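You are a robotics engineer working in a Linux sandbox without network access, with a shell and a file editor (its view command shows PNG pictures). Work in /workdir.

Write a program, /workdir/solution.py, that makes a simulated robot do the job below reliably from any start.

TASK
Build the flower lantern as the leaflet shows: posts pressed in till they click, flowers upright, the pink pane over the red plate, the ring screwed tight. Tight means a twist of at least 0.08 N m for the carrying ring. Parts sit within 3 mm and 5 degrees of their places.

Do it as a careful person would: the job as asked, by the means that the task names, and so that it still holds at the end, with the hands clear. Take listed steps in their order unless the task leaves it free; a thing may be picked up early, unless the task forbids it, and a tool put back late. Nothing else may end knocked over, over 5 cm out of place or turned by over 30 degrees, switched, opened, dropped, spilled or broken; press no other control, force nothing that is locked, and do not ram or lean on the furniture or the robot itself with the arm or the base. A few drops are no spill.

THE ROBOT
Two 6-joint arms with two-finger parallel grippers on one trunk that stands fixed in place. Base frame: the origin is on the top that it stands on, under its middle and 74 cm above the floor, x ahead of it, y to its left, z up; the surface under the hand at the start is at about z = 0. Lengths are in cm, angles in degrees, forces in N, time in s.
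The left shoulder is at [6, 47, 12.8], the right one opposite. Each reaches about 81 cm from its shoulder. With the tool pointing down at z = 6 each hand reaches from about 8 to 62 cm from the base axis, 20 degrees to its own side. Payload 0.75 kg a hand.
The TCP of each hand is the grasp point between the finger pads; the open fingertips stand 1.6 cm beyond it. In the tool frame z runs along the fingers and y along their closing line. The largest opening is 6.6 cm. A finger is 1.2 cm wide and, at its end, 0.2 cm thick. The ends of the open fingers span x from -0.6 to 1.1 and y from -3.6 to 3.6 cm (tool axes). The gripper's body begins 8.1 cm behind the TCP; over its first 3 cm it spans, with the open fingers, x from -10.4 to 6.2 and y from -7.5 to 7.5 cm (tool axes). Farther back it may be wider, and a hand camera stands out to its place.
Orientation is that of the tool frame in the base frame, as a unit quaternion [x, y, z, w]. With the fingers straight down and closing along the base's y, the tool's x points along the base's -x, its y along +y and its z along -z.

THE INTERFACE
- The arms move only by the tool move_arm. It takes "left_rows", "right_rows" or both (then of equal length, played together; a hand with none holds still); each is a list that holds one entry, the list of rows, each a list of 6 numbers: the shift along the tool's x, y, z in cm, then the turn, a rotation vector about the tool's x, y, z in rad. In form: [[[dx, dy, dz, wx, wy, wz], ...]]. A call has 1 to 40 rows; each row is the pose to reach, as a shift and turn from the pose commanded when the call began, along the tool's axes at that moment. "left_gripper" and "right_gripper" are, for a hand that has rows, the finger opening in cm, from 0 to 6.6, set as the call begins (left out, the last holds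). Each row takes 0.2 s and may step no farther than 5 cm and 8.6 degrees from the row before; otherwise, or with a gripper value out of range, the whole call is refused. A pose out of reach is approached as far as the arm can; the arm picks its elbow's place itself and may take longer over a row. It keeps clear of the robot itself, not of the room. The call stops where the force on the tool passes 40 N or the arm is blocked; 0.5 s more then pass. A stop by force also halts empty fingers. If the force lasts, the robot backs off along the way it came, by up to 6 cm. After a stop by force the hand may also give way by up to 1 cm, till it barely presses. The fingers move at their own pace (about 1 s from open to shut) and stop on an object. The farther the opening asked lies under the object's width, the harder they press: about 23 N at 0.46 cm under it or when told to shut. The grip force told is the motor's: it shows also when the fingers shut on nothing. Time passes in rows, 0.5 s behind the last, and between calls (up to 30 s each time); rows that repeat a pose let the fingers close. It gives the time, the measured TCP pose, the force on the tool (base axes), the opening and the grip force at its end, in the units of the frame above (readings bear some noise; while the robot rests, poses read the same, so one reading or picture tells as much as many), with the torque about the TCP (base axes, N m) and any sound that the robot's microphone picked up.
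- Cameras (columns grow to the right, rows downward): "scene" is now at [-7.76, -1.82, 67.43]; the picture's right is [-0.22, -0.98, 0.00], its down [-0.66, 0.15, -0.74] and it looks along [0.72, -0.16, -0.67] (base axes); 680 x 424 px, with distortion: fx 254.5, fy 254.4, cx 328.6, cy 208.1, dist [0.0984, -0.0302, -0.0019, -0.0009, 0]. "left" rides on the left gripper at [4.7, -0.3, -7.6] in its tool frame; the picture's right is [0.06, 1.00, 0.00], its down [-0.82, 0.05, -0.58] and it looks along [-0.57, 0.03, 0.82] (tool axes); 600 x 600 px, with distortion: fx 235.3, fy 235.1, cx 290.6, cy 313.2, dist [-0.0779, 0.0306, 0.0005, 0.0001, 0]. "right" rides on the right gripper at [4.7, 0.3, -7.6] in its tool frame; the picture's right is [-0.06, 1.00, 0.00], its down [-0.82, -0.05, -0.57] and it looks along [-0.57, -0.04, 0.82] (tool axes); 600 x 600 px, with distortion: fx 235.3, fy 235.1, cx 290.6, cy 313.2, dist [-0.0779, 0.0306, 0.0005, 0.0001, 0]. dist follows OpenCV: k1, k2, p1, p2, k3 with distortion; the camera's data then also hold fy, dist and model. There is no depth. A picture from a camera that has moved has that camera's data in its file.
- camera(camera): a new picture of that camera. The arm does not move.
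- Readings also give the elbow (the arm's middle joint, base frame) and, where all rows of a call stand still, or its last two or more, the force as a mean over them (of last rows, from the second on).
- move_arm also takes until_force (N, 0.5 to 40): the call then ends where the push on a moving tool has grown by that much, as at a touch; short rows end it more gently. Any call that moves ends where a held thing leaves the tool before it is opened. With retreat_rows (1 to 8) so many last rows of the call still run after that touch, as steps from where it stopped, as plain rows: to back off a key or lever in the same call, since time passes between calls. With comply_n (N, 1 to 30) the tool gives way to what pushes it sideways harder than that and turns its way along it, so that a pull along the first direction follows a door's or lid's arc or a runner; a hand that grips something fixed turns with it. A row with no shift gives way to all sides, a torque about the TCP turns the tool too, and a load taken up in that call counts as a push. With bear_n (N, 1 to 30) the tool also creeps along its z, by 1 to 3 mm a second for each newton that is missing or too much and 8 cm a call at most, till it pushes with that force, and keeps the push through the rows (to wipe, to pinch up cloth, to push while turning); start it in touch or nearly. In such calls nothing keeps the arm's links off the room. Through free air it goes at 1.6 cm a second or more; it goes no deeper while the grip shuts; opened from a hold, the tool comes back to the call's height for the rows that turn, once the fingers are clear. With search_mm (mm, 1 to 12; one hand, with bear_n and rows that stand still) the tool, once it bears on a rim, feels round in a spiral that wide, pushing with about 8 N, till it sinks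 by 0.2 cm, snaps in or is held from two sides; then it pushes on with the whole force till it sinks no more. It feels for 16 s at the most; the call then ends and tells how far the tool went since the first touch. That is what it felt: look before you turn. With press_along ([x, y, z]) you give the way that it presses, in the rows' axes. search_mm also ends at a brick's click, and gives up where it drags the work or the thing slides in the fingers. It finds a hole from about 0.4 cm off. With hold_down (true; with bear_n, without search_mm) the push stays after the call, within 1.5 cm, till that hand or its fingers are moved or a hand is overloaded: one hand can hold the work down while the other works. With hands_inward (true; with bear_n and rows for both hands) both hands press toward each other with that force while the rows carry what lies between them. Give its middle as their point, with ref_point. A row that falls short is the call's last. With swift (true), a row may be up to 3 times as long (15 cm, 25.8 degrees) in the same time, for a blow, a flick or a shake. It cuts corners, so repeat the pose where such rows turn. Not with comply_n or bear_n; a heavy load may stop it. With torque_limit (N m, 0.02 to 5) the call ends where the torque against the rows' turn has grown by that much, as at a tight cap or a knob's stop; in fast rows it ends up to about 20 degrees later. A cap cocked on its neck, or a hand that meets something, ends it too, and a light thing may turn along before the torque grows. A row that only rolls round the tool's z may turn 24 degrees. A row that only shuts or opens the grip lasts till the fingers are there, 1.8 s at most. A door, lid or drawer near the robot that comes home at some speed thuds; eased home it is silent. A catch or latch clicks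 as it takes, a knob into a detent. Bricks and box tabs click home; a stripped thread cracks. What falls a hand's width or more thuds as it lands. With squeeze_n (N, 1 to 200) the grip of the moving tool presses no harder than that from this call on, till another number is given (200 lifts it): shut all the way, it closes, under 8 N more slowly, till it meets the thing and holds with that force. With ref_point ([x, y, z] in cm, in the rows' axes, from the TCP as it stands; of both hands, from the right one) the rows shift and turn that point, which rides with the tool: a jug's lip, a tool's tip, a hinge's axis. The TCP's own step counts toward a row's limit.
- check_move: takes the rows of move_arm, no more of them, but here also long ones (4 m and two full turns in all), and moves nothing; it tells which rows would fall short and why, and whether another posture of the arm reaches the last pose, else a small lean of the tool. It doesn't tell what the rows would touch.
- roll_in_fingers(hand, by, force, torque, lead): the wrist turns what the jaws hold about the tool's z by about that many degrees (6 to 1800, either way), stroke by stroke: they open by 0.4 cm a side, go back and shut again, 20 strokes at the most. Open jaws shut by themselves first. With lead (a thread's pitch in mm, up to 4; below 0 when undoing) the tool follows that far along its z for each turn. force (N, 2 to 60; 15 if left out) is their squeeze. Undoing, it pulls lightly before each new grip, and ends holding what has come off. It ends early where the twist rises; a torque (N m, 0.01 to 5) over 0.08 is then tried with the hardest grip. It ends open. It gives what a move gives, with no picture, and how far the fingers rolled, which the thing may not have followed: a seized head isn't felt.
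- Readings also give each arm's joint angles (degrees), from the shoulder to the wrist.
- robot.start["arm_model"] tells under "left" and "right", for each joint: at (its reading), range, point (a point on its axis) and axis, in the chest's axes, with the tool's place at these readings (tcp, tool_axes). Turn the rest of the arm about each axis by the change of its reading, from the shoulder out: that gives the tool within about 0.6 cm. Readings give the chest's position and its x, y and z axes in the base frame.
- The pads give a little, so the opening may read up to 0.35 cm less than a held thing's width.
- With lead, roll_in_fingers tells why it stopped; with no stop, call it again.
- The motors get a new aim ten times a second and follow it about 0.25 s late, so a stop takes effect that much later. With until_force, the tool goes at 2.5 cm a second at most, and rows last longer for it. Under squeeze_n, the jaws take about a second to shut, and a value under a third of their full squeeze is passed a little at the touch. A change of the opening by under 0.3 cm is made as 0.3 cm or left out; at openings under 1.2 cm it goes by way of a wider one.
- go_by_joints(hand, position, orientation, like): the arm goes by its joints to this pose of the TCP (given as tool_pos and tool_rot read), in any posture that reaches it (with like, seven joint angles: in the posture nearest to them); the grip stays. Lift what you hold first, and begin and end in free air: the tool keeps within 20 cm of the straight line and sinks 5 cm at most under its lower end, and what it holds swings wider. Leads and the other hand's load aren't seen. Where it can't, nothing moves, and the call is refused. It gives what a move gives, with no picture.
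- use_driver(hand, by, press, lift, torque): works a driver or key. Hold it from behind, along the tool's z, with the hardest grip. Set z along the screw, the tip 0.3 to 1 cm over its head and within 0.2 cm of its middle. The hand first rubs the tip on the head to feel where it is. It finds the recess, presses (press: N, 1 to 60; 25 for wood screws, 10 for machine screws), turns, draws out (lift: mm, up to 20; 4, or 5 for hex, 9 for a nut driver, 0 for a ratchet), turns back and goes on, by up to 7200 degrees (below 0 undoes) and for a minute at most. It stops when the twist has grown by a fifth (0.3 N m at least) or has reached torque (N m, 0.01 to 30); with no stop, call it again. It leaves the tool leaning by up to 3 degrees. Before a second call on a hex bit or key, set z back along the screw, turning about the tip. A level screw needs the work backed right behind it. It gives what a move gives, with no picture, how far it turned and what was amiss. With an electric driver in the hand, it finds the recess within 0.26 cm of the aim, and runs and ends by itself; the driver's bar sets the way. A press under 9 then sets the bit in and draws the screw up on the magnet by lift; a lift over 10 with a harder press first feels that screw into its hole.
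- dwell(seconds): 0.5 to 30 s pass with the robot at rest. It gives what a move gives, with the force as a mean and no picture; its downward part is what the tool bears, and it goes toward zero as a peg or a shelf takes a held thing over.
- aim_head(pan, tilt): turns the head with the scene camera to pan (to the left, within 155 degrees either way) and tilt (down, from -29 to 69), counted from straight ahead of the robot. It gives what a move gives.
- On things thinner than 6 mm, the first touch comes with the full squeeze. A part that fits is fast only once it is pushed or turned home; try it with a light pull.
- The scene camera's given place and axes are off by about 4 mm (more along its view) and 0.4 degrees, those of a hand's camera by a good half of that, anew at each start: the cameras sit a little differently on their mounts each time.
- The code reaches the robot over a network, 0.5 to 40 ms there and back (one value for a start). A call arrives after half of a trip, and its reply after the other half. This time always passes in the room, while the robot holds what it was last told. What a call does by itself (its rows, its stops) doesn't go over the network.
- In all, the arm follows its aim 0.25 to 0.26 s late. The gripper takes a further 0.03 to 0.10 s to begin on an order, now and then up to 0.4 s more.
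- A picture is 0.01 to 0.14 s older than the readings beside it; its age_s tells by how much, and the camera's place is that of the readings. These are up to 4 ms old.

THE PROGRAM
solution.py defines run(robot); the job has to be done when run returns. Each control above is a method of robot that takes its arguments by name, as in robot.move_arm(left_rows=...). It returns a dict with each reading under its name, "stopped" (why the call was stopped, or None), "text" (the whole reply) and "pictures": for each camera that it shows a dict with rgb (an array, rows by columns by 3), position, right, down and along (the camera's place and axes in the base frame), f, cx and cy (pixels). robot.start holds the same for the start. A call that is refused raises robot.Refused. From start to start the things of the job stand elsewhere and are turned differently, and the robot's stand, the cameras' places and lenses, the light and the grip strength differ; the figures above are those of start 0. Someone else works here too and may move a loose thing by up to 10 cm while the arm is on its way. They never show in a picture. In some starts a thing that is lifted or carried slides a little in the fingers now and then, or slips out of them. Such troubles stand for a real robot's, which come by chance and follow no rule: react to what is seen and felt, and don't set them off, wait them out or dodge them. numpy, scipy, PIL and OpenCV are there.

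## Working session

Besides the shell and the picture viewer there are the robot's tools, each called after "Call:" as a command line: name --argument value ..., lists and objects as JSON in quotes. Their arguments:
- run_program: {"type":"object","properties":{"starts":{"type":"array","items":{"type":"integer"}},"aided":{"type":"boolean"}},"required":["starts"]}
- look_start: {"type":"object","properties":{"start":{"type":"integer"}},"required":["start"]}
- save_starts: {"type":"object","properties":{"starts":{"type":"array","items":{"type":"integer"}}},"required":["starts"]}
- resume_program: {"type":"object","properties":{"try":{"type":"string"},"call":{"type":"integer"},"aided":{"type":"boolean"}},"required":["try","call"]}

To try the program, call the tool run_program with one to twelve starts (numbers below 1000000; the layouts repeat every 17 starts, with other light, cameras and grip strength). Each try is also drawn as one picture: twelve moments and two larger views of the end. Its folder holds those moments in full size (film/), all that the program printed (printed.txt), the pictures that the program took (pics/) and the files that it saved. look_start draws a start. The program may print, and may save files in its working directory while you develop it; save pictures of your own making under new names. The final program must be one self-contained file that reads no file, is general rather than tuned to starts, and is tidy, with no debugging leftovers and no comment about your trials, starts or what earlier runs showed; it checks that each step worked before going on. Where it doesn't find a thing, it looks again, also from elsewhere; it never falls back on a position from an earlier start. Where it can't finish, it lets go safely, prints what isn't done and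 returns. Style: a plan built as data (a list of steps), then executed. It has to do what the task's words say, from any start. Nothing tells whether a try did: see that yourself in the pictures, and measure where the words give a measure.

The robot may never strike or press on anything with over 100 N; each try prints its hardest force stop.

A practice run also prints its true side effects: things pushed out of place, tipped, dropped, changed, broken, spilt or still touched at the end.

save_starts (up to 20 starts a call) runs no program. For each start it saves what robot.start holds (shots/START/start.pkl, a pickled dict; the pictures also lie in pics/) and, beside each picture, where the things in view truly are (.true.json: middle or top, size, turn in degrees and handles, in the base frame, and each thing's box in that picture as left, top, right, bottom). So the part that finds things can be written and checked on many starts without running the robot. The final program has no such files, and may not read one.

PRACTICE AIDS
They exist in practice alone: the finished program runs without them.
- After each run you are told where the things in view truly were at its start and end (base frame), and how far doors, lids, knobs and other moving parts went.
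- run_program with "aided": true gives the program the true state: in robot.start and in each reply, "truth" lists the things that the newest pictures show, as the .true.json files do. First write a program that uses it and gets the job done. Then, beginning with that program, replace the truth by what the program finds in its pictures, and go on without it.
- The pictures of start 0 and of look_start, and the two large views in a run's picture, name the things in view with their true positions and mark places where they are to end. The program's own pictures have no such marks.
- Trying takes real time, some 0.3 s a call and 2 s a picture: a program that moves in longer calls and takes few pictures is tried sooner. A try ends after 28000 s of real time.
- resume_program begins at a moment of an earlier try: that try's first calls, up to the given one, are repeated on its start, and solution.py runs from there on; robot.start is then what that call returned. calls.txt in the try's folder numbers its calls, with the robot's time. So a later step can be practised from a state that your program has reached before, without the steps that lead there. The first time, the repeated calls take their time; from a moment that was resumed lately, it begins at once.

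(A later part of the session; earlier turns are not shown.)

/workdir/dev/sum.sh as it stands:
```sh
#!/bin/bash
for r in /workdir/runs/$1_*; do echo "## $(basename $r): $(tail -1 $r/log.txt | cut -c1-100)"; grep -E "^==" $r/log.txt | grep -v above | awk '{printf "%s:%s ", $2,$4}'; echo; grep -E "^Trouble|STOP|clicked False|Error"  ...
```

Call:
run_program --starts '[25,27,32,17,20,21,24,26,28,35,36,39]' --aided true

```text
start 25: the program ran to its end; ended at 788 s after 534 calls; force stops 0; side effects: none; picture: runs/033_start25/film.png
truly, at the start (base frame, cm): lantern base middle [42.8, -7.3, 1.2], turned -11.0 degrees; flameless votive light middle [44.4, 6.1, 2.5], turned 8.0 degrees; blue flower pane middle [44.0, 21.1, 6.5], turned 97.0 degrees; yellow flower pane middle [56.7, 22.7, 6.5], turned 97.0 degrees; green flower pane middle [37.6, 20.3, 6.5], turned 97.0 degrees; pink flower pane middle [50.3, 21.9, 6.5], turned 97.0 degrees; lantern roof middle [51.2, -32.2, 4.3], turned -85.0 degrees; grooved corner post middle [38.5, -42.8, 7.5], turned 88.0 degrees; grooved corner post middle [38.6, -37.2, 7.5], turned 88.0 degrees; grooved corner post middle [38.8, -31.6, 7.5], turned 88.0 degrees; grooved corner post middle [39.0, -26.0, 7.5], turned 88.0 degrees; carrying ring middle [38.8, 35.4, 1.5], turned 93.0 degrees; flower lantern leaflet middle [16.4, -5.4, 13.3], turned 87.0 degrees; post rack board middle [47.7, -34.6, 1.2], turned 88.0 degrees; pane rack board middle [46.7, 26.5, 1.4], turned 97.0 degrees
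truly, at the end (base frame, cm): lantern base middle [39.3, -11.2, 1.2], turned 2.0 degrees; flameless votive light middle [39.3, -11.1, 3.5], turned 74.0 degrees; blue flower pane middle [39.1, -6.4, 8.0], turned 2.0 degrees; yellow flower pane middle [34.5, -11.3, 8.0], turned 92.0 degrees; green flower pane middle [33.3, 7.1, 0.2], turned 91.0 degrees; pink flower pane middle [50.2, 21.9, 6.5], turned 97.0 degrees; lantern roof middle [51.2, -32.2, 4.3], turned -85.0 degrees; grooved corner post middle [34.8, -16.0, 7.6], turned 92.0 degrees; grooved corner post middle [34.4, -6.6, 7.6], turned 92.0 degrees; grooved corner post middle [44.1, -15.7, 7.6], turned 92.0 degrees; grooved corner post middle [43.8, -6.3, 7.6], turned 92.0 degrees; carrying ring middle [38.7, 35.5, 1.5], turned 93.0 degrees; post rack board middle [47.7, -34.6, 1.2], turned 88.0 degrees; pane rack board middle [46.6, 26.5, 1.4], turned 97.0 degrees

start 27: the program ran to its end; ended at 1416 s after 891 calls; force stops 0; side effects: none; picture: runs/033_start27/film.png
truly, at the start (base frame, cm): lantern base middle [49.6, -2.1, 1.2], turned -115.0 degrees; flameless votive light middle [31.8, 25.0, 3.0], turned 71.0 degrees; blue flower pane middle [44.5, 19.9, 6.5], turned 97.0 degrees; yellow flower pane middle [57.2, 21.4, 6.5], turned 97.0 degrees; green flower pane middle [38.1, 19.1, 6.5], turned 97.0 degrees; pink flower pane middle [50.8, 20.7, 6.5], turned 97.0 degrees; lantern roof middle [52.1, -29.3, 4.3], turned 66.0 degrees; grooved corner post middle [36.8, -42.7, 7.5], turned 88.0 degrees; grooved corner post middle [37.1, -37.2, 7.5], turned 88.0 degrees; grooved corner post middle [37.3, -31.6, 7.5], turned 88.0 degrees; grooved corner post middle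 [37.5, -26.0, 7.5], turned 88.0 degrees; carrying ring middle [40.4, 31.4, 3.1], turned 97.0 degrees; flower lantern leaflet middle [18.3, -5.2, 13.3], turned 86.0 degrees; pane rack board middle [47.2, 25.3, 1.4], turned 97.0 degrees; post rack board middle [46.2, -34.7, 1.2], turned 88.0 degrees
truly, at the end (base frame, cm): lantern base middle [38.8, -10.8, 1.2], turned -93.0 degrees; yellow flower pane middle [39.1, -6.1, 8.0], turned -3.0 degrees; green flower pane middle [38.6, -15.5, 8.0], turned -3.0 degrees; pink flower pane middle [34.1, -10.6, 8.0], turned 87.0 degrees; lantern roof middle [38.9, -10.7, 16.6], turned 86.0 degrees; grooved corner post middle [33.9, -15.2, 7.6], turned 87.0 degrees; grooved corner post middle [34.4, -5.8, 7.6], turned 87.0 degrees; grooved corner post middle [43.8, -6.4, 7.6], turned 87.0 degrees; carrying ring middle [38.9, -10.7, 21.4], turned -100.0 degrees; post rack board middle [46.2, -34.7, 1.2], turned 88.0 degrees; pane rack board middle [47.2, 25.2, 1.4], turned 97.0 degrees; flower lantern leaflet middle [18.3, -5.2, 13.3], turned 86.0 degrees

start 32: the program ran to its end; ended at 468 s after 304 calls; force stops 0; side effects: ln blue is still touched; picture: runs/033_start32/film.png
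truly, at the start (base frame, cm): lantern base middle [49.1, -7.7, 1.2], turned -101.0 degrees; flameless votive light middle [36.0, 31.6, 3.4], turned 76.0 degrees; blue flower pane middle [43.6, 18.2, 6.5], turned 93.0 degrees; yellow flower pane middle [56.4, 18.8, 6.5], turned 93.0 degrees; green flower pane middle [37.2, 17.9, 6.5], turned 93.0 degrees; pink flower pane middle [50.0, 18.5, 6.5], turned 93.0 degrees; lantern roof middle [51.4, -28.7, 4.3], turned 179.0 degrees; grooved corner post middle [36.9, -40.8, 7.5], turned 89.0 degrees; grooved corner post middle [36.9, -35.2, 7.5], turned 89.0 degrees; grooved corner post middle [37.0, -29.6, 7.5], turned 89.0 degrees; grooved corner post middle [37.1, -24.0, 7.5], turned 89.0 degrees; carrying ring middle [44.4, 31.7, 1.5], turned -140.0 degrees; flower lantern leaflet middle [18.1, -1.5, 13.3], turned 88.0 degrees; post rack board middle [46.0, -32.5, 1.2], turned 89.0 degrees; pane rack board middle [46.7, 23.4, 1.4], turned 93.0 degrees
truly, at the end (base frame, cm): lantern base middle [38.1, -10.5, 1.2], turned -90.0 degrees; flameless votive light middle [38.1, -10.4, 3.5], turned 75.0 degrees; blue flower pane middle [37.0, 2.8, 15.1], turned 91.0 degrees; yellow flower pane middle [56.4, 18.8, 6.5], turned 92.0 degrees; green flower pane middle [37.1, 18.1, 6.5], turned 92.0 degrees; pink flower pane middle [49.8, 18.6, 6.5], turned 92.0 degrees; lantern roof middle [51.4, -28.7, 4.3], turned 179.0 degrees; grooved corner post middle [33.5, -15.3, 7.6], turned 91.0 degrees; grooved corner post middle [33.5, -5.9, 7.6], turned 91.0 degrees; grooved corner post middle [42.9, -15.2, 7.6], turned 90.0 degrees; grooved corner post middle [42.9, -5.8, 7.6], turned 90.0 degrees; carrying ring middle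 [44.3, 31.8, 1.5], turned -140.0 degrees; flower lantern leaflet middle [18.1, -1.5, 13.3], turned 88.0 degrees; post rack board middle [46.0, -32.5, 1.2], turned 89.0 degrees; pane rack board middle [46.6, 23.4, 1.4], turned 92.0 degrees

start 17: the program ran to its end; ended at 1531 s after 932 calls; force stops 0; side effects: none; picture: runs/033_start17/film.png
truly, at the start (base frame, cm): lantern base middle [42.7, -1.8, 1.2], turned 169.0 degrees; blue flower pane middle [41.5, 21.2, 6.5], turned 86.0 degrees; yellow flower pane middle [54.3, 20.4, 6.5], turned 86.0 degrees; green flower pane middle [35.1, 21.6, 6.5], turned 86.0 degrees; pink flower pane middle [47.9, 20.8, 6.5], turned 86.0 degrees; lantern roof middle [49.1, -38.2, 4.3], turned 85.0 degrees; grooved corner post middle [37.5, -43.0, 7.5], turned 86.0 degrees; grooved corner post middle [37.9, -37.4, 7.5], turned 86.0 degrees; grooved corner post middle [38.4, -31.9, 7.5], turned 86.0 degrees; grooved corner post middle [38.8, -26.3, 7.5], turned 86.0 degrees; carrying ring middle [39.6, 33.3, 3.1], turned 86.0 degrees; flower lantern leaflet middle [17.5, -8.7, 13.3], turned 90.0 degrees; post rack board middle [47.1, -35.3, 1.2], turned 86.0 degrees; pane rack board middle [45.2, 26.0, 1.4], turned 86.0 degrees
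truly, at the end (base frame, cm): lantern base middle [39.3, -10.3, 1.2], turned 179.0 degrees; blue flower pane middle [39.3, -15.1, 8.0], turned -1.0 degrees; green flower pane middle [34.6, -10.2, 8.0], turned 89.0 degrees; pink flower pane middle [39.3, -5.6, 8.0], turned -1.0 degrees; lantern roof middle [39.5, -10.2, 16.6], turned 89.0 degrees; grooved corner post middle [34.5, -14.9, 7.7], turned 89.0 degrees; grooved corner post middle [34.7, -5.6, 7.6], turned 89.0 degrees; grooved corner post middle [44.1, -5.8, 7.6], turned 89.0 degrees; carrying ring middle [39.5, -10.2, 21.4], turned 136.0 degrees; post rack board middle [47.1, -35.3, 1.2], turned 86.0 degrees; pane rack board middle [45.1, 26.0, 1.4], turned 86.0 degrees; flower lantern leaflet middle [17.5, -8.7, 13.3], turned 90.0 degrees

start 20: the program ran to its end; ended at 1266 s after 778 calls; force stops 0; side effects: none; picture: runs/033_start20/film.png
truly, at the start (base frame, cm): lantern base middle [46.5, -8.8, 1.2], turned -46.0 degrees; flameless votive light middle [51.0, 6.2, 2.5], turned 46.0 degrees; blue flower pane middle [44.8, 20.2, 6.5], turned 94.0 degrees; yellow flower pane middle [57.5, 21.1, 6.5], turned 94.0 degrees; green flower pane middle [38.4, 19.8, 6.5], turned 94.0 degrees; pink flower pane middle [51.1, 20.7, 6.5], turned 94.0 degrees; lantern roof middle [50.8, -36.6, 4.3], turned -173.0 degrees; grooved corner post middle [40.0, -42.8, 7.5], turned 92.0 degrees; grooved corner post middle [39.8, -37.2, 7.5], turned 92.0 degrees; grooved corner post middle [39.6, -31.6, 7.5], turned 92.0 degrees; grooved corner post middle [39.4, -26.0, 7.5], turned 92.0 degrees; carrying ring middle [41.0, 33.3, 1.6], turned 106.0 degrees; post rack board middle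 [48.7, -34.1, 1.2], turned 92.0 degrees; flower lantern leaflet middle [19.4, -7.8, 13.3], turned 96.0 degrees
truly, at the end (base frame, cm): lantern base middle [39.6, -11.6, 1.2], turned 0.0 degrees; blue flower pane middle [39.6, -6.8, 8.0], turned 0.0 degrees; yellow flower pane middle [34.9, -11.5, 8.0], turned 90.0 degrees; pink flower pane middle [39.7, -16.2, 8.0], turned 0.0 degrees; lantern roof middle [39.6, -11.5, 16.6], turned 179.0 degrees; grooved corner post middle [34.9, -16.3, 7.6], turned 91.0 degrees; grooved corner post middle [34.9, -6.9, 7.6], turned 90.0 degrees; grooved corner post middle [44.3, -16.2, 7.6], turned 90.0 degrees; grooved corner post middle [44.3, -6.8, 7.6], turned 91.0 degrees; carrying ring middle [39.7, -11.5, 21.4], turned 136.0 degrees; post rack board middle [48.7, -34.1, 1.2], turned 92.0 degrees; pane rack board middle [47.8, 25.5, 1.4], turned 94.0 degrees; flower lantern leaflet middle [19.4, -7.8, 13.3], turned 96.0 degrees

start 21: the program ran to its end; ended at 1273 s after 761 calls; force stops 0; side effects: none; picture: runs/033_start21/film.png
truly, at the start (base frame, cm): lantern base middle [40.5, -6.8, 1.2], turned -151.0 degrees; flameless votive light middle [57.9, 17.6, 3.4], turned -86.0 degrees; blue flower pane middle [41.0, 21.3, 6.5], turned 91.0 degrees; yellow flower pane middle [53.8, 21.6, 6.5], turned 91.0 degrees; green flower pane middle [34.6, 21.2, 6.5], turned 91.0 degrees; pink flower pane middle [47.4, 21.4, 6.5], turned 91.0 degrees; lantern roof middle [49.5, -35.1, 4.3], turned -126.0 degrees; grooved corner post middle [36.8, -41.9, 7.5], turned 79.0 degrees; grooved corner post middle [37.8, -36.4, 7.5], turned 79.0 degrees; grooved corner post middle [38.9,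 -30.9, 7.5], turned 79.0 degrees; grooved corner post middle [40.0, -25.4, 7.5], turned 79.0 degrees; carrying ring middle [44.1, 33.5, 1.5], turned -60.0 degrees; flower lantern leaflet middle [15.9, 0.2, 13.3], turned 90.0 degrees; pane rack board middle [44.3, 26.4, 1.4], turned 91.0 degrees; post rack board middle [47.2, -35.4, 1.2], turned 79.0 degrees
truly, at the end (base frame, cm): lantern base middle [39.3, -10.7, 1.2], turned 180.0 degrees; blue flower pane middle [39.3, -15.4, 8.0], turned 0.0 degrees; green flower pane middle [34.6, -10.7, 8.0], turned 90.0 degrees; pink flower pane middle [39.2, -6.2, 8.0], turned 0.0 degrees; lantern roof middle [39.3, -10.8, 16.6], turned -92.0 degrees; grooved corner post middle [34.6, -15.5, 7.6], turned 90.0 degrees; grooved corner post middle [34.6, -6.1, 7.6], turned 90.0 degrees; grooved corner post middle [44.0, -6.1, 7.6], turned 90.0 degrees; carrying ring middle [39.2, -10.8, 21.4], turned -63.0 degrees; post rack board middle [47.2, -35.4, 1.2], turned 79.0 degrees; pane rack board middle [44.3, 26.4, 1.4], turned 91.0 degrees

start 24: the program ran to its end; ended at 1280 s after 798 calls; force stops 0; side effects: none; picture: runs/033_start24/film.png
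truly, at the start (base frame, cm): lantern base middle [49.9, -3.7, 1.2], turned -155.0 degrees; flameless votive light middle [46.8, 45.3, 2.5], turned 129.0 degrees; blue flower pane middle [43.1, 19.0, 6.5], turned 90.0 degrees; yellow flower pane middle [55.9, 19.0, 6.5], turned 90.0 degrees; green flower pane middle [36.7, 19.0, 6.5], turned 90.0 degrees; pink flower pane middle [49.5, 19.0, 6.5], turned 90.0 degrees; lantern roof middle [52.5, -29.8, 4.3], turned -180.0 degrees; grooved corner post middle [37.3, -40.9, 7.5], turned 87.0 degrees; grooved corner post middle [37.6, -35.3, 7.5], turned 87.0 degrees; grooved corner post middle [38.0, -29.7, 7.5], turned 87.0 degrees; grooved corner post middle [38.3, -24.1, 7.5], turned 87.0 degrees; carrying ring middle [51.0, 31.5, 1.5], turned -114.0 degrees; flower lantern leaflet middle [18.3, -2.3, 13.3], turned 85.0 degrees; pane rack board middle [46.5, 24.0, 1.4], turned 90.0 degrees; post rack board middle [46.8, -33.0, 1.2], turned 87.0 degrees
truly, at the end (base frame, cm): lantern base middle [38.3, -9.2, 1.2], turned -102.0 degrees; yellow flower pane middle [39.4, -4.7, 8.0], turned -12.0 degrees; green flower pane middle [37.4, -13.9, 8.0], turned -12.0 degrees; pink flower pane middle [33.7, -8.3, 8.0], turned 78.0 degrees; lantern roof middle [38.5, -9.2, 16.6], turned 168.0 degrees; grooved corner post middle [32.7, -12.8, 7.6], turned 78.0 degrees; grooved corner post middle [34.7, -3.7, 7.6], turned 78.0 degrees; grooved corner post middle [43.9, -5.7, 7.6], turned 78.0 degrees; carrying ring middle [38.5, -9.2, 21.4], turned 124.0 degrees; post rack board middle [46.8, -33.0, 1.2], turned 87.0 degrees; pane rack board middle [46.5, 24.0, 1.4], turned 90.0 degrees

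start 26: the program ran to its end; ended at 1302 s after 827 calls; force stops 5, the hardest at 40 N; side effects: ln ring is still touched; picture: runs/033_start26/film.png
truly, at the start (base frame, cm): lantern base middle [49.6, -4.9, 1.2], turned 61.0 degrees; flameless votive light middle [31.5, 1.4, 2.5], turned 178.0 degrees; blue flower pane middle [43.1, 19.0, 6.5], turned 90.0 degrees; yellow flower pane middle [55.9, 19.0, 6.5], turned 90.0 degrees; green flower pane middle [36.7, 19.0, 6.5], turned 90.0 degrees; pink flower pane middle [49.5, 19.0, 6.5], turned 90.0 degrees; lantern roof middle [50.0, -39.0, 4.3], turned 25.0 degrees; grooved corner post middle [37.3, -42.0, 7.5], turned 92.0 degrees; grooved corner post middle [37.2, -36.4, 7.5], turned 92.0 degrees; grooved corner post middle [37.0, -30.8, 7.5], turned 92.0 degrees; grooved corner post middle [36.9, -25.2, 7.5], turned 92.0 degrees; carrying ring middle [48.3, 33.2, 1.5], turned -23.0 degrees; post rack board middle [46.1, -33.3, 1.2], turned 92.0 degrees; flower lantern leaflet middle [16.8, -8.1, 13.3], turned 91.0 degrees; pane rack board middle [46.5, 24.0, 1.4], turned 90.0 degrees
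truly, at the end (base frame, cm): lantern base middle [40.7, -12.1, 1.2], turned 79.0 degrees; blue flower pane middle [36.0, -11.2, 8.0], turned 79.0 degrees; green flower pane middle [41.6, -7.4, 8.0], turned -11.0 degrees; lantern roof middle [40.5, -12.2, 16.6], turned 79.0 degrees; grooved corner post middle [35.1, -15.8, 7.6], turned 80.0 degrees; grooved corner post middle [36.9, -6.6, 7.6], turned 79.0 degrees; grooved corner post middle [46.1, -8.3, 7.6], turned 170.0 degrees; carrying ring middle [45.1, -1.9, 8.3], turned -44.0 degrees; pane rack board middle [46.5, 24.0, 1.4], turned 90.0 degrees; flower lantern leaflet middle [16.8, -8.1, 13.3], turned 91.0 degrees; post rack board middle [46.1, -33.3, 1.2], turned 92.0 degrees

start 28: the program ran to its end; ended at 516 s after 350 calls; force stops 0; side effects: none; picture: runs/033_start28/film.png
truly, at the start (base frame, cm): lantern base middle [44.0, -6.7, 1.2], turned -171.0 degrees; flameless votive light middle [61.0, 16.4, 3.0], turned 16.0 degrees; blue flower pane middle [41.8, 19.8, 6.5], turned 94.0 degrees; yellow flower pane middle [54.6, 20.6, 6.5], turned 94.0 degrees; green flower pane middle [35.4, 19.4, 6.5], turned 94.0 degrees; pink flower pane middle [48.2, 20.2, 6.5], turned 94.0 degrees; lantern roof middle [51.8, -29.8, 4.3], turned 118.0 degrees; grooved corner post middle [38.4, -41.3, 7.5], turned 86.0 degrees; grooved corner post middle [38.8, -35.7, 7.5], turned 86.0 degrees; grooved corner post middle [39.2, -30.1, 7.5], turned 86.0 degrees; grooved corner post middle [39.7, -24.5, 7.5], turned 86.0 degrees; carrying ring middle [42.0, 33.4, 1.5], turned -33.0 degrees; flower lantern leaflet middle [17.0, -6.9, 13.3], turned 93.0 degrees; pane rack board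 middle [44.8, 25.0, 1.4], turned 94.0 degrees; post rack board middle [48.0, -33.5, 1.2], turned 86.0 degrees
truly, at the end (base frame, cm): lantern base middle [38.1, -11.4, 1.2], turned -179.0 degrees; flameless votive light middle [38.0, -11.4, 3.5], turned -6.0 degrees; blue flower pane middle [40.7, 4.5, 0.2], turned 86.0 degrees; yellow flower pane middle [54.6, 20.6, 6.5], turned 94.0 degrees; green flower pane middle [35.4, 19.3, 6.5], turned 94.0 degrees; pink flower pane middle [48.4, 20.2, 6.5], turned 94.0 degrees; lantern roof middle [51.8, -29.8, 4.3], turned 118.0 degrees; grooved corner post middle [33.4, -16.3, 7.6], turned 91.0 degrees; grooved corner post middle [33.3, -6.9, 7.6], turned 91.0 degrees; grooved corner post middle [42.8, -16.1, 7.6], turned 91.0 degrees; grooved corner post middle [42.7, -6.7, 7.6], turned 91.0 degrees; carrying ring middle [42.0, 33.4, 1.5], turned -33.0 degrees; post rack board middle [48.0, -33.5, 1.2], turned 86.0 degrees; pane rack board middle [44.8, 25.0, 1.4], turned 94.0 degrees; flower lantern leaflet middle [17.0, -6.9, 13.3], turned 93.0 degrees

start 35: the program ran to its end; ended at 236 s after 122 calls; force stops 1, the hardest at 40 N; side effects: none; picture: runs/033_start35/film.png
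truly, at the start (base frame, cm): lantern base middle [43.1, -5.1, 1.2], turned -74.0 degrees; flameless votive light middle [34.9, 32.1, 3.4], turned 145.0 degrees; blue flower pane middle [44.8, 18.8, 6.5], turned 95.0 degrees; yellow flower pane middle [57.6, 20.1, 6.5], turned 95.0 degrees; green flower pane middle [38.5, 18.2, 6.5], turned 95.0 degrees; pink flower pane middle [51.2, 19.5, 6.5], turned 95.0 degrees; lantern roof middle [50.7, -38.2, 4.3], turned 64.0 degrees; grooved corner post middle [37.2, -41.4, 7.5], turned 90.0 degrees; grooved corner post middle [37.2, -35.8, 7.5], turned 90.0 degrees; grooved corner post middle [37.2, -30.2, 7.5], turned 90.0 degrees; grooved corner post middle [37.2, -24.6, 7.5], turned 90.0 degrees; carrying ring middle [41.1, 30.5, 3.1], turned 95.0 degrees; flower lantern leaflet middle [19.0, -5.2, 13.3], turned 89.0 degrees; post rack board middle [46.2, -33.0, 1.2], turned 90.0 degrees; pane rack board middle [47.7, 24.1, 1.4], turned 95.0 degrees
truly, at the end (base frame, cm): lantern base middle [48.1, -6.8, 1.2], turned -147.0 degrees; flameless votive light middle [34.9, 32.1, 3.4], turned 145.0 degrees; blue flower pane middle [44.8, 18.8, 6.5], turned 95.0 degrees; yellow flower pane middle [57.6, 20.1, 6.5], turned 95.0 degrees; green flower pane middle [38.5, 18.2, 6.5], turned 95.0 degrees; pink flower pane middle [51.2, 19.5, 6.5], turned 95.0 degrees; lantern roof middle [50.7, -38.2, 4.3], turned 64.0 degrees; grooved corner post middle [37.2, -41.4, 7.5], turned 90.0 degrees; grooved corner post middle [37.2, -30.2, 7.5], turned 90.0 degrees; grooved corner post middle [37.2, -24.6, 7.5], turned 90.0 degrees; carrying ring middle [41.1, 30.5, 3.1], turned 95.0 degrees; flower lantern leaflet middle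 [19.0, -5.2, 13.3], turned 89.0 degrees; pane rack board middle [47.7, 24.1, 1.4], turned 95.0 degrees; post rack board middle [46.2, -33.0, 1.2], turned 90.0 degrees

start 36: the program ran to its end; ended at 630 s after 416 calls; force stops 0; side effects: none; picture: runs/033_start36/film.png
truly, at the start (base frame, cm): lantern base middle [40.7, -3.2, 1.2], turned -141.0 degrees; flameless votive light middle [50.6, 36.3, 3.4], turned 19.0 degrees; blue flower pane middle [43.1, 19.8, 6.5], turned 88.0 degrees; yellow flower pane middle [55.9, 19.4, 6.5], turned 88.0 degrees; green flower pane middle [36.7, 20.0, 6.5], turned 88.0 degrees; pink flower pane middle [49.5, 19.6, 6.5], turned 88.0 degrees; lantern roof middle [48.1, -30.9, 4.3], turned -22.0 degrees; grooved corner post middle [36.9, -41.0, 7.5], turned 89.0 degrees; grooved corner post middle [37.0, -35.4, 7.5], turned 89.0 degrees; grooved corner post middle [37.1, -29.8, 7.5], turned 89.0 degrees; grooved corner post middle [37.2, -24.2, 7.5], turned 89.0 degrees; carrying ring middle [40.8, 31.9, 3.1], turned 88.0 degrees; flower lantern leaflet middle [18.3, -8.8, 13.3], turned 92.0 degrees; post rack board middle [46.0, -32.7, 1.2], turned 89.0 degrees; pane rack board middle [46.6, 24.7, 1.4], turned 88.0 degrees
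truly, at the end (base frame, cm): lantern base middle [39.1, -10.7, 1.2], turned -91.0 degrees; flameless votive light middle [39.2, -10.8, 3.5], turned -32.0 degrees; blue flower pane middle [43.8, -10.8, 8.0], turned 89.0 degrees; yellow flower pane middle [38.6, 5.2, 5.6], turned 92.0 degrees; green flower pane middle [36.4, 20.1, 6.5], turned 88.0 degrees; pink flower pane middle [49.4, 19.7, 6.5], turned 88.0 degrees; lantern roof middle [50.8, -36.4, 4.3], turned -21.0 degrees; grooved corner post middle [34.4, -15.4, 7.6], turned 89.0 degrees; grooved corner post middle [34.5, -6.0, 7.6], turned 89.0 degrees; grooved corner post middle [43.8, -15.5, 7.6], turned 90.0 degrees; grooved corner post middle [43.9, -6.1, 7.6], turned 89.0 degrees; carrying ring middle [40.7, 32.0, 3.1], turned 88.0 degrees; post rack board middle [46.0, -32.7, 1.2], turned 89.0 degrees; pane rack board middle [46.5, 24.8, 1.4], turned 88.0 degrees; flower lantern leaflet middle [18.3, -8.8, 13.3], turned 92.0 degrees

start 39: the program ran to its end; ended at 1963 s after 1243 calls; force stops 0; side effects: none; picture: runs/033_start39/film.png
truly, at the start (base frame, cm): lantern base middle [40.3, -5.8, 1.2], turned 127.0 degrees; flameless votive light middle [31.4, 35.4, 3.0], turned 44.0 degrees; blue flower pane middle [44.3, 20.0, 6.5], turned 92.0 degrees; yellow flower pane middle [57.1, 20.4, 6.5], turned 92.0 degrees; green flower pane middle [37.9, 19.8, 6.5], turned 92.0 degrees; pink flower pane middle [50.7, 20.2, 6.5], turned 92.0 degrees; lantern roof middle [51.5, -35.9, 4.3], turned -46.0 degrees; grooved corner post middle [37.5, -42.4, 7.5], turned 90.0 degrees; grooved corner post middle [37.5, -36.8, 7.5], turned 90.0 degrees; grooved corner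 post middle [37.5, -31.2, 7.5], turned 90.0 degrees; grooved corner post middle [37.5, -25.6, 7.5], turned 90.0 degrees; carrying ring middle [43.9, 34.3, 1.5], turned -151.0 degrees; flower lantern leaflet middle [17.8, -2.9, 13.3], turned 90.0 degrees; pane rack board middle [47.5, 25.1, 1.4], turned 92.0 degrees; post rack board middle [46.5, -34.0, 1.2], turned 90.0 degrees
truly, at the end (base frame, cm): lantern base middle [40.1, -11.1, 1.2], turned 89.0 degrees; blue flower pane middle [35.4, -11.0, 8.0], turned 89.0 degrees; yellow flower pane middle [40.0, -15.8, 8.0], turned -1.0 degrees; green flower pane middle [40.2, -6.4, 8.0], turned -1.0 degrees; lantern roof middle [40.0, -11.0, 16.6], turned -3.0 degrees; grooved corner post middle [35.2, -15.7, 7.6], turned 89.0 degrees; grooved corner post middle [35.4, -6.3, 7.6], turned 89.0 degrees; grooved corner post middle [44.8, -6.5, 7.6], turned 89.0 degrees; carrying ring middle [40.1, -11.1, 21.4], turned 136.0 degrees; post rack board middle [46.5, -34.0, 1.2], turned 90.0 degrees; pane rack board middle [47.5, 25.1, 1.4], turned 92.0 degrees
```

```bash
cd /workdir; bash dev/sum.sh 033 | cut -c1-260 | head -150
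```

```text
## 033_start17: The lantern is built.
cal:44 survey:85 base:104 light:140 post1:174 post2:230 post3:266 post4:303 press:328 plate:338 blue:398 yellow:459 green:517 pink:577 roof:623 ring:813 tight:930 
      3   clicked False
## 033_start20: The lantern is built.
cal:44 survey:65 base:86 light:121 post1:167 post2:205 post3:250 post4:288 press:288 plate:291 blue:352 yellow:413 green:500 pink:567 roof:614 ring:674 tight:776 
## 033_start21: The lantern is built.
cal:44 survey:64 base:82 light:134 post1:170 post2:208 post3:245 post4:281 press:281 plate:291 blue:352 yellow:414 green:476 pink:541 roof:590 ring:645 tight:759 
## 033_start24: The lantern is built.
cal:44 survey:64 base:86 trouble91:91 light:148 post1:190 post2:245 post3:280 post4:317 press:317 plate:323 blue:387 yellow:472 green:533 pink:597 roof:640 ring:697 tight:796 
      1 Trouble in trying to set the light into the well: the part is not where it was
## 033_start25: Not done: slide in the green pane; slide in the pink pane; put on the roof; set the ring on its stud
cal:44 survey:64 base:84 light:131 post1:177 post2:214 post3:264 post4:316 press:316 plate:319 blue:382 yellow:445 trouble474:474 trouble501:501 trouble528:528 trouble528:528 
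      3 Trouble in trying to slide in the green pane: the fingers have missed the part
      1 Trouble in trying to slide in the green pane: the left arm has no free way
## 033_start26: Not done: set the ring on its stud; screw the ring tight
cal:44 survey:64 trouble78:78 base:121 light:173 post1:222 post2:261 post3:295 post4:336 press:345 plate:359 blue:424 yellow:484 green:552 pink:610 roof:654 trouble733:733 trouble764:764 trouble794:794 trouble824:824 
      1    [78] STOP stopped in row 10 (right hand): the held thing left the tool; the commanded pose is now the measured one
      1 Trouble in trying to bring the base to the workplace: the part has slipped from the fingers
      1   clicked False
      1    [733] STOP stopped in row 5 (right hand): the force on the tool passed its limit at 40 N (the readings are from after the stop); the commanded pose
      1 Trouble in trying to set the ring on its stud: the right arm was stopped: stopped in row 5 (right hand): the force on the tool passed its limit at 40 
      1    [764] STOP stopped in row 1 (right hand): the force on the tool passed its limit at 40 N (the readings are from after the stop); the commanded pose
      1 Trouble in trying to set the ring on its stud: the right arm was stopped: stopped in row 1 (right hand): the force on the tool passed its limit at 40 
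      1    [794] STOP stopped in row 1 (right hand): the force on the tool passed its limit at 40 N (the readings are from after the stop); the commanded pose
      1 Trouble in trying to set the ring on its stud: the right arm was stopped: stopped in row 1 (right hand): the force on the tool passed its limit at 40 
      1    [824] STOP stopped in row 1 (right hand): the force on the tool passed its limit at 40 N (the readings are from after the stop); the commanded pose
      1 Trouble in trying to set the ring on its stud: the right arm was stopped: stopped in row 1 (right hand): the force on the tool passed its limit at 40 
      1    [827] STOP stopped in row 13 (right hand): the force on the tool passed its limit at 40 N (the readings are from after the stop); the commanded pos
      1 Trouble in withdrawing the right hand: the right arm was stopped: stopped in row 13 (right hand): the force on the tool passed its limit at 40 N (the 
## 033_start27: The lantern is built.
cal:44 survey:64 trouble86:86 base:127 light:171 post1:226 post2:261 post3:296 post4:348 press:348 plate:354 blue:417 yellow:482 green:548 pink:611 roof:654 trouble672:672 ring:769 tight:889 
      1 Trouble in trying to bring the base to the workplace: the part is not where it was
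      1 Trouble in trying to set the ring on its stud: the fingers have missed the part
## 033_start28: Not done: slide in the blue pane; slide in the yellow pane; slide in the green pane; slide in the pi
cal:44 survey:64 base:87 light:155 post1:195 post2:232 post3:271 post4:307 press:307 plate:317 trouble344:344 trouble344:344 trouble344:344 trouble344:344 
      1 Trouble in trying to slide in the blue pane: the fingers have missed the part
      3 Trouble in trying to slide in the blue pane: the left arm has no free way
## 033_start32: Not done: slide in the blue pane; slide in the yellow pane; slide in the green pane; slide in the pi
cal:44 survey:64 base:84 light:121 post1:157 post2:195 post3:234 post4:273 press:273 plate:279 trouble303:303 trouble303:303 trouble303:303 trouble303:303 
      1 Trouble in trying to slide in the blue pane: there is no way to take hold of the part
      3 Trouble in trying to slide in the blue pane: the left arm has no free way
      1 Trouble in withdrawing the left hand: the left arm has no free way
## 033_start35: Not done: bring the base to the workplace; set the light into the well; press in the far left post; 
cal:44 survey:64 trouble84:84 trouble98:98 trouble109:109 trouble120:120 
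      1    [84] STOP stopped in row 1 (right hand): the force on the tool passed its limit at 40 N (the readings are from after the stop); the commanded pose 
      1 Trouble in trying to bring the base to the workplace: the right arm was stopped: stopped in row 1 (right hand): the force on the tool passed its limit
      3 Trouble in trying to bring the base to the workplace: the base is not in sight
      1    [122] STOP stopped in row 4 (right hand): the held thing left the tool; the commanded pose is now the measured one
      1 Trouble in withdrawing the right hand: the part has slipped from the fingers
## 033_start36: Not done: slide in the yellow pane; slide in the green pane; slide in the pink pane; put on the roof
cal:44 survey:64 base:85 light:121 post1:158 post2:205 post3:264 post4:305 press:305 plate:311 blue:374 trouble410:410 trouble410:410 trouble410:410 trouble410:410 
      1 Trouble in trying to slide in the yellow pane: the fingers have missed the part
      3 Trouble in trying to slide in the yellow pane: the left arm has no free way
## 033_start39: The lantern is built.
cal:44 survey:65 base:86 light:125 post1:165 post2:206 post3:260 post4:295 press:295 plate:309 blue:368 yellow:430 green:493 pink:556 roof:603 trouble910:910 ring:1119 tight:1241 
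      1 Trouble in trying to set the ring on its stud: the thread does not catch
```

```bash
cd /workdir; wc -l src/*; cat src/g_hand.py
```

```text
   98 src/a_geom.py
  159 src/b_shapes.py
  300 src/c_vision.py
  122 src/d_seek.py
  222 src/e_arm.py
  283 src/f_bench.py
  180 src/g_hand.py
  308 src/h_steps.py
   70 src/i_plan.py
 1742 total
# ---------------------------------------------------------------------------------- handling

# A way to take a part: the tool's pose in the part's frame, what speaks against it, the opening
# to come with, the opening that then holds the part, and how far the part is lifted at first.
Grip = collections.namedtuple('Grip', 'T cost opening width lift')


def grips(point, headings, tilts, depth, opening, width, lift, cost=0.):
    """Grips whose fingers cross a point depth beyond the TCP; the first tilt is the best."""
    return [Grip(tool(point, heading, tilt) @ pose(-depth * Z), cost + abs(tilt - tilts[0]) / 40,
                 opening, width, lift) for heading in headings for tilt in tilts]


HALVES, QUARTERS, ALL_ROUND = (0, 180), (0, 90, 180, 270), range(0, 360, 15)
BASE_GRIPS = [grip for turn in QUARTERS for grip in grips(
    apply(spin(turn), (0, -4.4, 1.6)), (turn, turn + 180), (20, 10, 30, 40), 1.6, OPEN, 4.85, .4)]
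LIGHT_GRIPS = grips(2.2 * Z, ALL_ROUND, (25, 0, 12, 35, 45, 55), 1, 5.2, 3.65, 4)
ANY_HEADING, ANY_TILT = range(0, 360, 8), sorted(range(-42, 49, 6), key=abs)
CRAMPED_LIGHT_GRIPS = (grips(2.7 * Z, ANY_HEADING, ANY_TILT, 1.2, 4.7, 3.65, 2.5)
                       + grips(3.8 * Z, ANY_HEADING, ANY_TILT, 1.2, 2, .8, 2.5, 1.))    # by the flame
POST_GRIPS = grips(11.4 * Z, QUARTERS, (15, 5, 25, 35), 0, 4, 1.75, 3)
PANE_SIDE_GRIPS = [grip for turn in HALVES for height in (8.6, 9.4) for grip in grips(
    apply(spin(turn), (-3.8, 0, height)), [turn], (70, 65, 75), 0, 2, .35, 13.5)]
PANE_TOP_GRIPS = grips(10.4 * Z, HALVES, (25, 20), .4, 2, .35, 0)
ROOF_GRIPS = grips(5.3 * Z, QUARTERS, (25, 15, 35), .8, 5, 3.15, 4)
STANDING_RING_GRIPS = [grip for skew in (0, -8, 8, -16, 16) for grip in grips(
    2.55 * Z, (90 + skew, 270 + skew), (50, 45, 56), 1, 5, 3.1, 4, abs(skew) / 30)]
NUT_GRIPS = [grip._replace(T=grip.T @ spin(turn)) for turn in HALVES
             for grip in grips(.2 * Z, (90, 270), (95, 101, 90), 1, 4, 1.65, 5)]
HOOP_GRIP = 3.2     # how far above the ring's foot the hoop is held
HOOP_GRIPS = grips(HOOP_GRIP * Z, HALVES, [0], 0, 2.4, .35, 4)

STANDOFF = 5.5      # how far from a part the hand stops to look


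def outpost(T, grip):
    """Where a hand looks before it goes to T: behind it, and beside it for a part that is thin."""
    aside = -4 * np.sign(T[0, 1]) if grip.width < .5 else 0
    return T @ pose((0, aside, -STANDOFF))


def effort(bench, arm, poses, opening, spare, limit):
    """What it costs a hand to be at these poses, for its reach and for lack of room; it stops at a limit."""
    strain = cost = max(map(arm.strain, poses))
    for T in poses:
        if cost < limit:
            room = bench.clearance(arm, arm.solve(T), opening, spare)
            cost = max(cost, strain + max(0, 1.8 - room) ** 2) if room > 0 else np.inf
    return cost


def easiest(bench, arm, body, hold, goals, height, limit=np.inf):
    """The cost and index of the goal to which a hand that holds a body at hold brings it most easily.

    The body must come from height above the goal.
    """
    options, best = [], (limit, None)
    for index, goal in enumerate(goals):
        poses = goal @ hold, raised(goal, height) @ hold
        turning = abs(arm.solve(poses[0]) - arm.solve(body.T @ hold))[3:].max() / 400
        options.append((turning + max(map(arm.strain, poses)), turning, index, poses))
    for least, turning, index, poses in sorted(options, key=lambda option: option[0]):
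        if least < best[0]:
            cost = turning + effort(bench, arm, poses, 3., [body, bench.base, bench.other(arm)], best[0] - turning)
            best = (cost, index) if cost < best[0] else best
    return best


def choose(bench, body, arms, ways, goals, height, limit=np.inf):
    """The arm and the grip by which a body is most easily brought to one of the goals, or None."""
    options = []
    for arm, grip in itertools.product(arms, ways):
        T = body.T @ grip.T
        poses = T, outpost(T, grip), raised(T, grip.lift)
        cost = grip.cost + min(.5, norm(offset(poses[1], arm.T) / np.repeat([10, 100], 3)))
        options.append((cost + max(map(arm.strain, poses)), cost, arm, grip, poses))
    best = None
    for least, cost, arm, grip, poses in sorted(options, key=lambda option: option[0]):
        if least < limit:
            other = bench.other(arm)
            cost += effort(bench, arm, poses, grip.opening, [body] if other.load else [body, other], limit - cost)
            more, index = easiest(bench, arm, body, grip.T, goals, height, limit - cost) if cost < limit else (0, None)
            if index is not None:
                best, limit = (arm, grip), cost + more
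    if best: print('  choose', best[0].side, 'cost %.2f tilt %.0f heading %.0f' % (limit, 180 - lean(body.T @ best[1].T), bearing(-(body.T @ best[1].T)[:3, 0])))  #dbg
    return best


def examine(bench, arm, body, earlier=None):
    """Finds from close by how a body lies, loose or in the other hand; an earlier view helps with the depth."""
    view = bench.look(arm)
    trust = bench.refit([view], body, NEAR)
    tell(bench, body, '  examine %d trust %.2f' % (view.number, trust))  #dbg
    require(trust, 'the part is not where it was')
    if earlier:
        trust = fit([view, earlier], [body], bench.things, {body: NEAR, earlier: STEADY / 4}, (9, 6, 4, 3, 2, 2))
        tell(bench, body, '  both %.2f' % trust)  #dbg
    return view


def pick(bench, body, arms, ways, goals, height):
    """Takes a body, from its place or from the other hand, by a grip that suits one of the goals."""
    for looks in range(5):
        choice = choose(bench, body, arms, ways, goals, height)
        require(choice, 'there is no way to take hold of the part')
        arm, grip = choice
        ready, other = outpost(body.T @ grip.T, grip), bench.other(arm)
        if looks and norm(offset(ready, arm.T) / np.repeat([2, 15], 3)) < 1:
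            break
        require(looks < 4, 'it is not clear how the part lies')
        if not other.load:
            bench.park(other)
        bench.travel(arm, ready)
        arm.fingers(OPEN)
        view = examine(bench, arm, body)
    arm.fingers(grip.opening)
    arm.slide(body.T @ grip.T @ pose(-3.8 * Z))
    examine(bench, arm, body, view)
    arm.slide(body.T @ grip.T @ pose(-3 * Z), body.T @ grip.T)
    arm.settle(body.T @ grip.T)
    print('  at grasp', offset(arm.T, body.T @ grip.T))  #dbg
    arm.fingers(0)
    print('  gap', arm.gap, arm.reply[arm.side + '_finger_force'], offset(arm.T, body.T @ grip.T))  #dbg
    arm.grip = grip
    if not max(.15, grip.width * .93 - .2) < arm.gap < grip.width * 1.07 + .25:
        release(arm)
        raise Trouble('the fingers have missed the part')
    arm.hold(body)
    if other.load is body:
        release(other)
        bench.park(other)
    else:
        arm.slide(raised(arm.T, grip.lift), step=1)


def take(bench, body, arms, ways, goals, height):
    """Has a body in one of these hands; gives that arm, and the goal that it reaches most easily."""
    if body.carrier not in arms:
        pick(bench, body, arms, ways, goals, height)
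    arm = body.carrier
    index = easiest(bench, arm, body, inverse(body.local), goals, height)[1]
    require(index is not None, 'the part cannot be brought to its place')
    return arm, goals[index]


def release(arm):
    """Opens the fingers and draws back."""
    arm.fingers(arm.grip.opening)
    arm.slide(arm.T @ pose(-STANDOFF * Z))


def free_spots(bench, body):
    """The places in the middle of the table that are farthest from other things."""
    def room(spot):
        return min(other.distance(spot[None])[0] for other in bench.others(body))

    return sorted(grid((38, -2), (55, 8), 4).reshape(-1, 3), key=room, reverse=True)[:8]


def set_down(bench, arm, T):
    bench.travel(arm, arm.bringing(raised(T, 4)))
    arm.slide(arm.bringing(raised(T, .3)), step=1, free=False)
    release(arm)


def check(bench, arm, part):
    """Measures a part and the lantern against each other, with the witness if there is one."""
    base, views = bench.base, [bench.look(arm)]
    slack = {base: STEADY, part: NEAR}
    seen = bench.refit(views, base, STEADY)
    if bench.witness:
        views.append(bench.look(bench.witness))
        slack[views[1]] = STEADY
        seen = bench.align(views[1])
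    require(seen, 'the lantern is not where it was')
    require(bench.refit(views, part, NEAR), 'the part is not where it should be')
    if bench.witness:
        support = fit(views, bench.framework + [part], bench.things, slack, (5, 3, 2, 2))
        print('  joint %.2f' % support)  #dbg
    rel(bench, part)  #dbg
```

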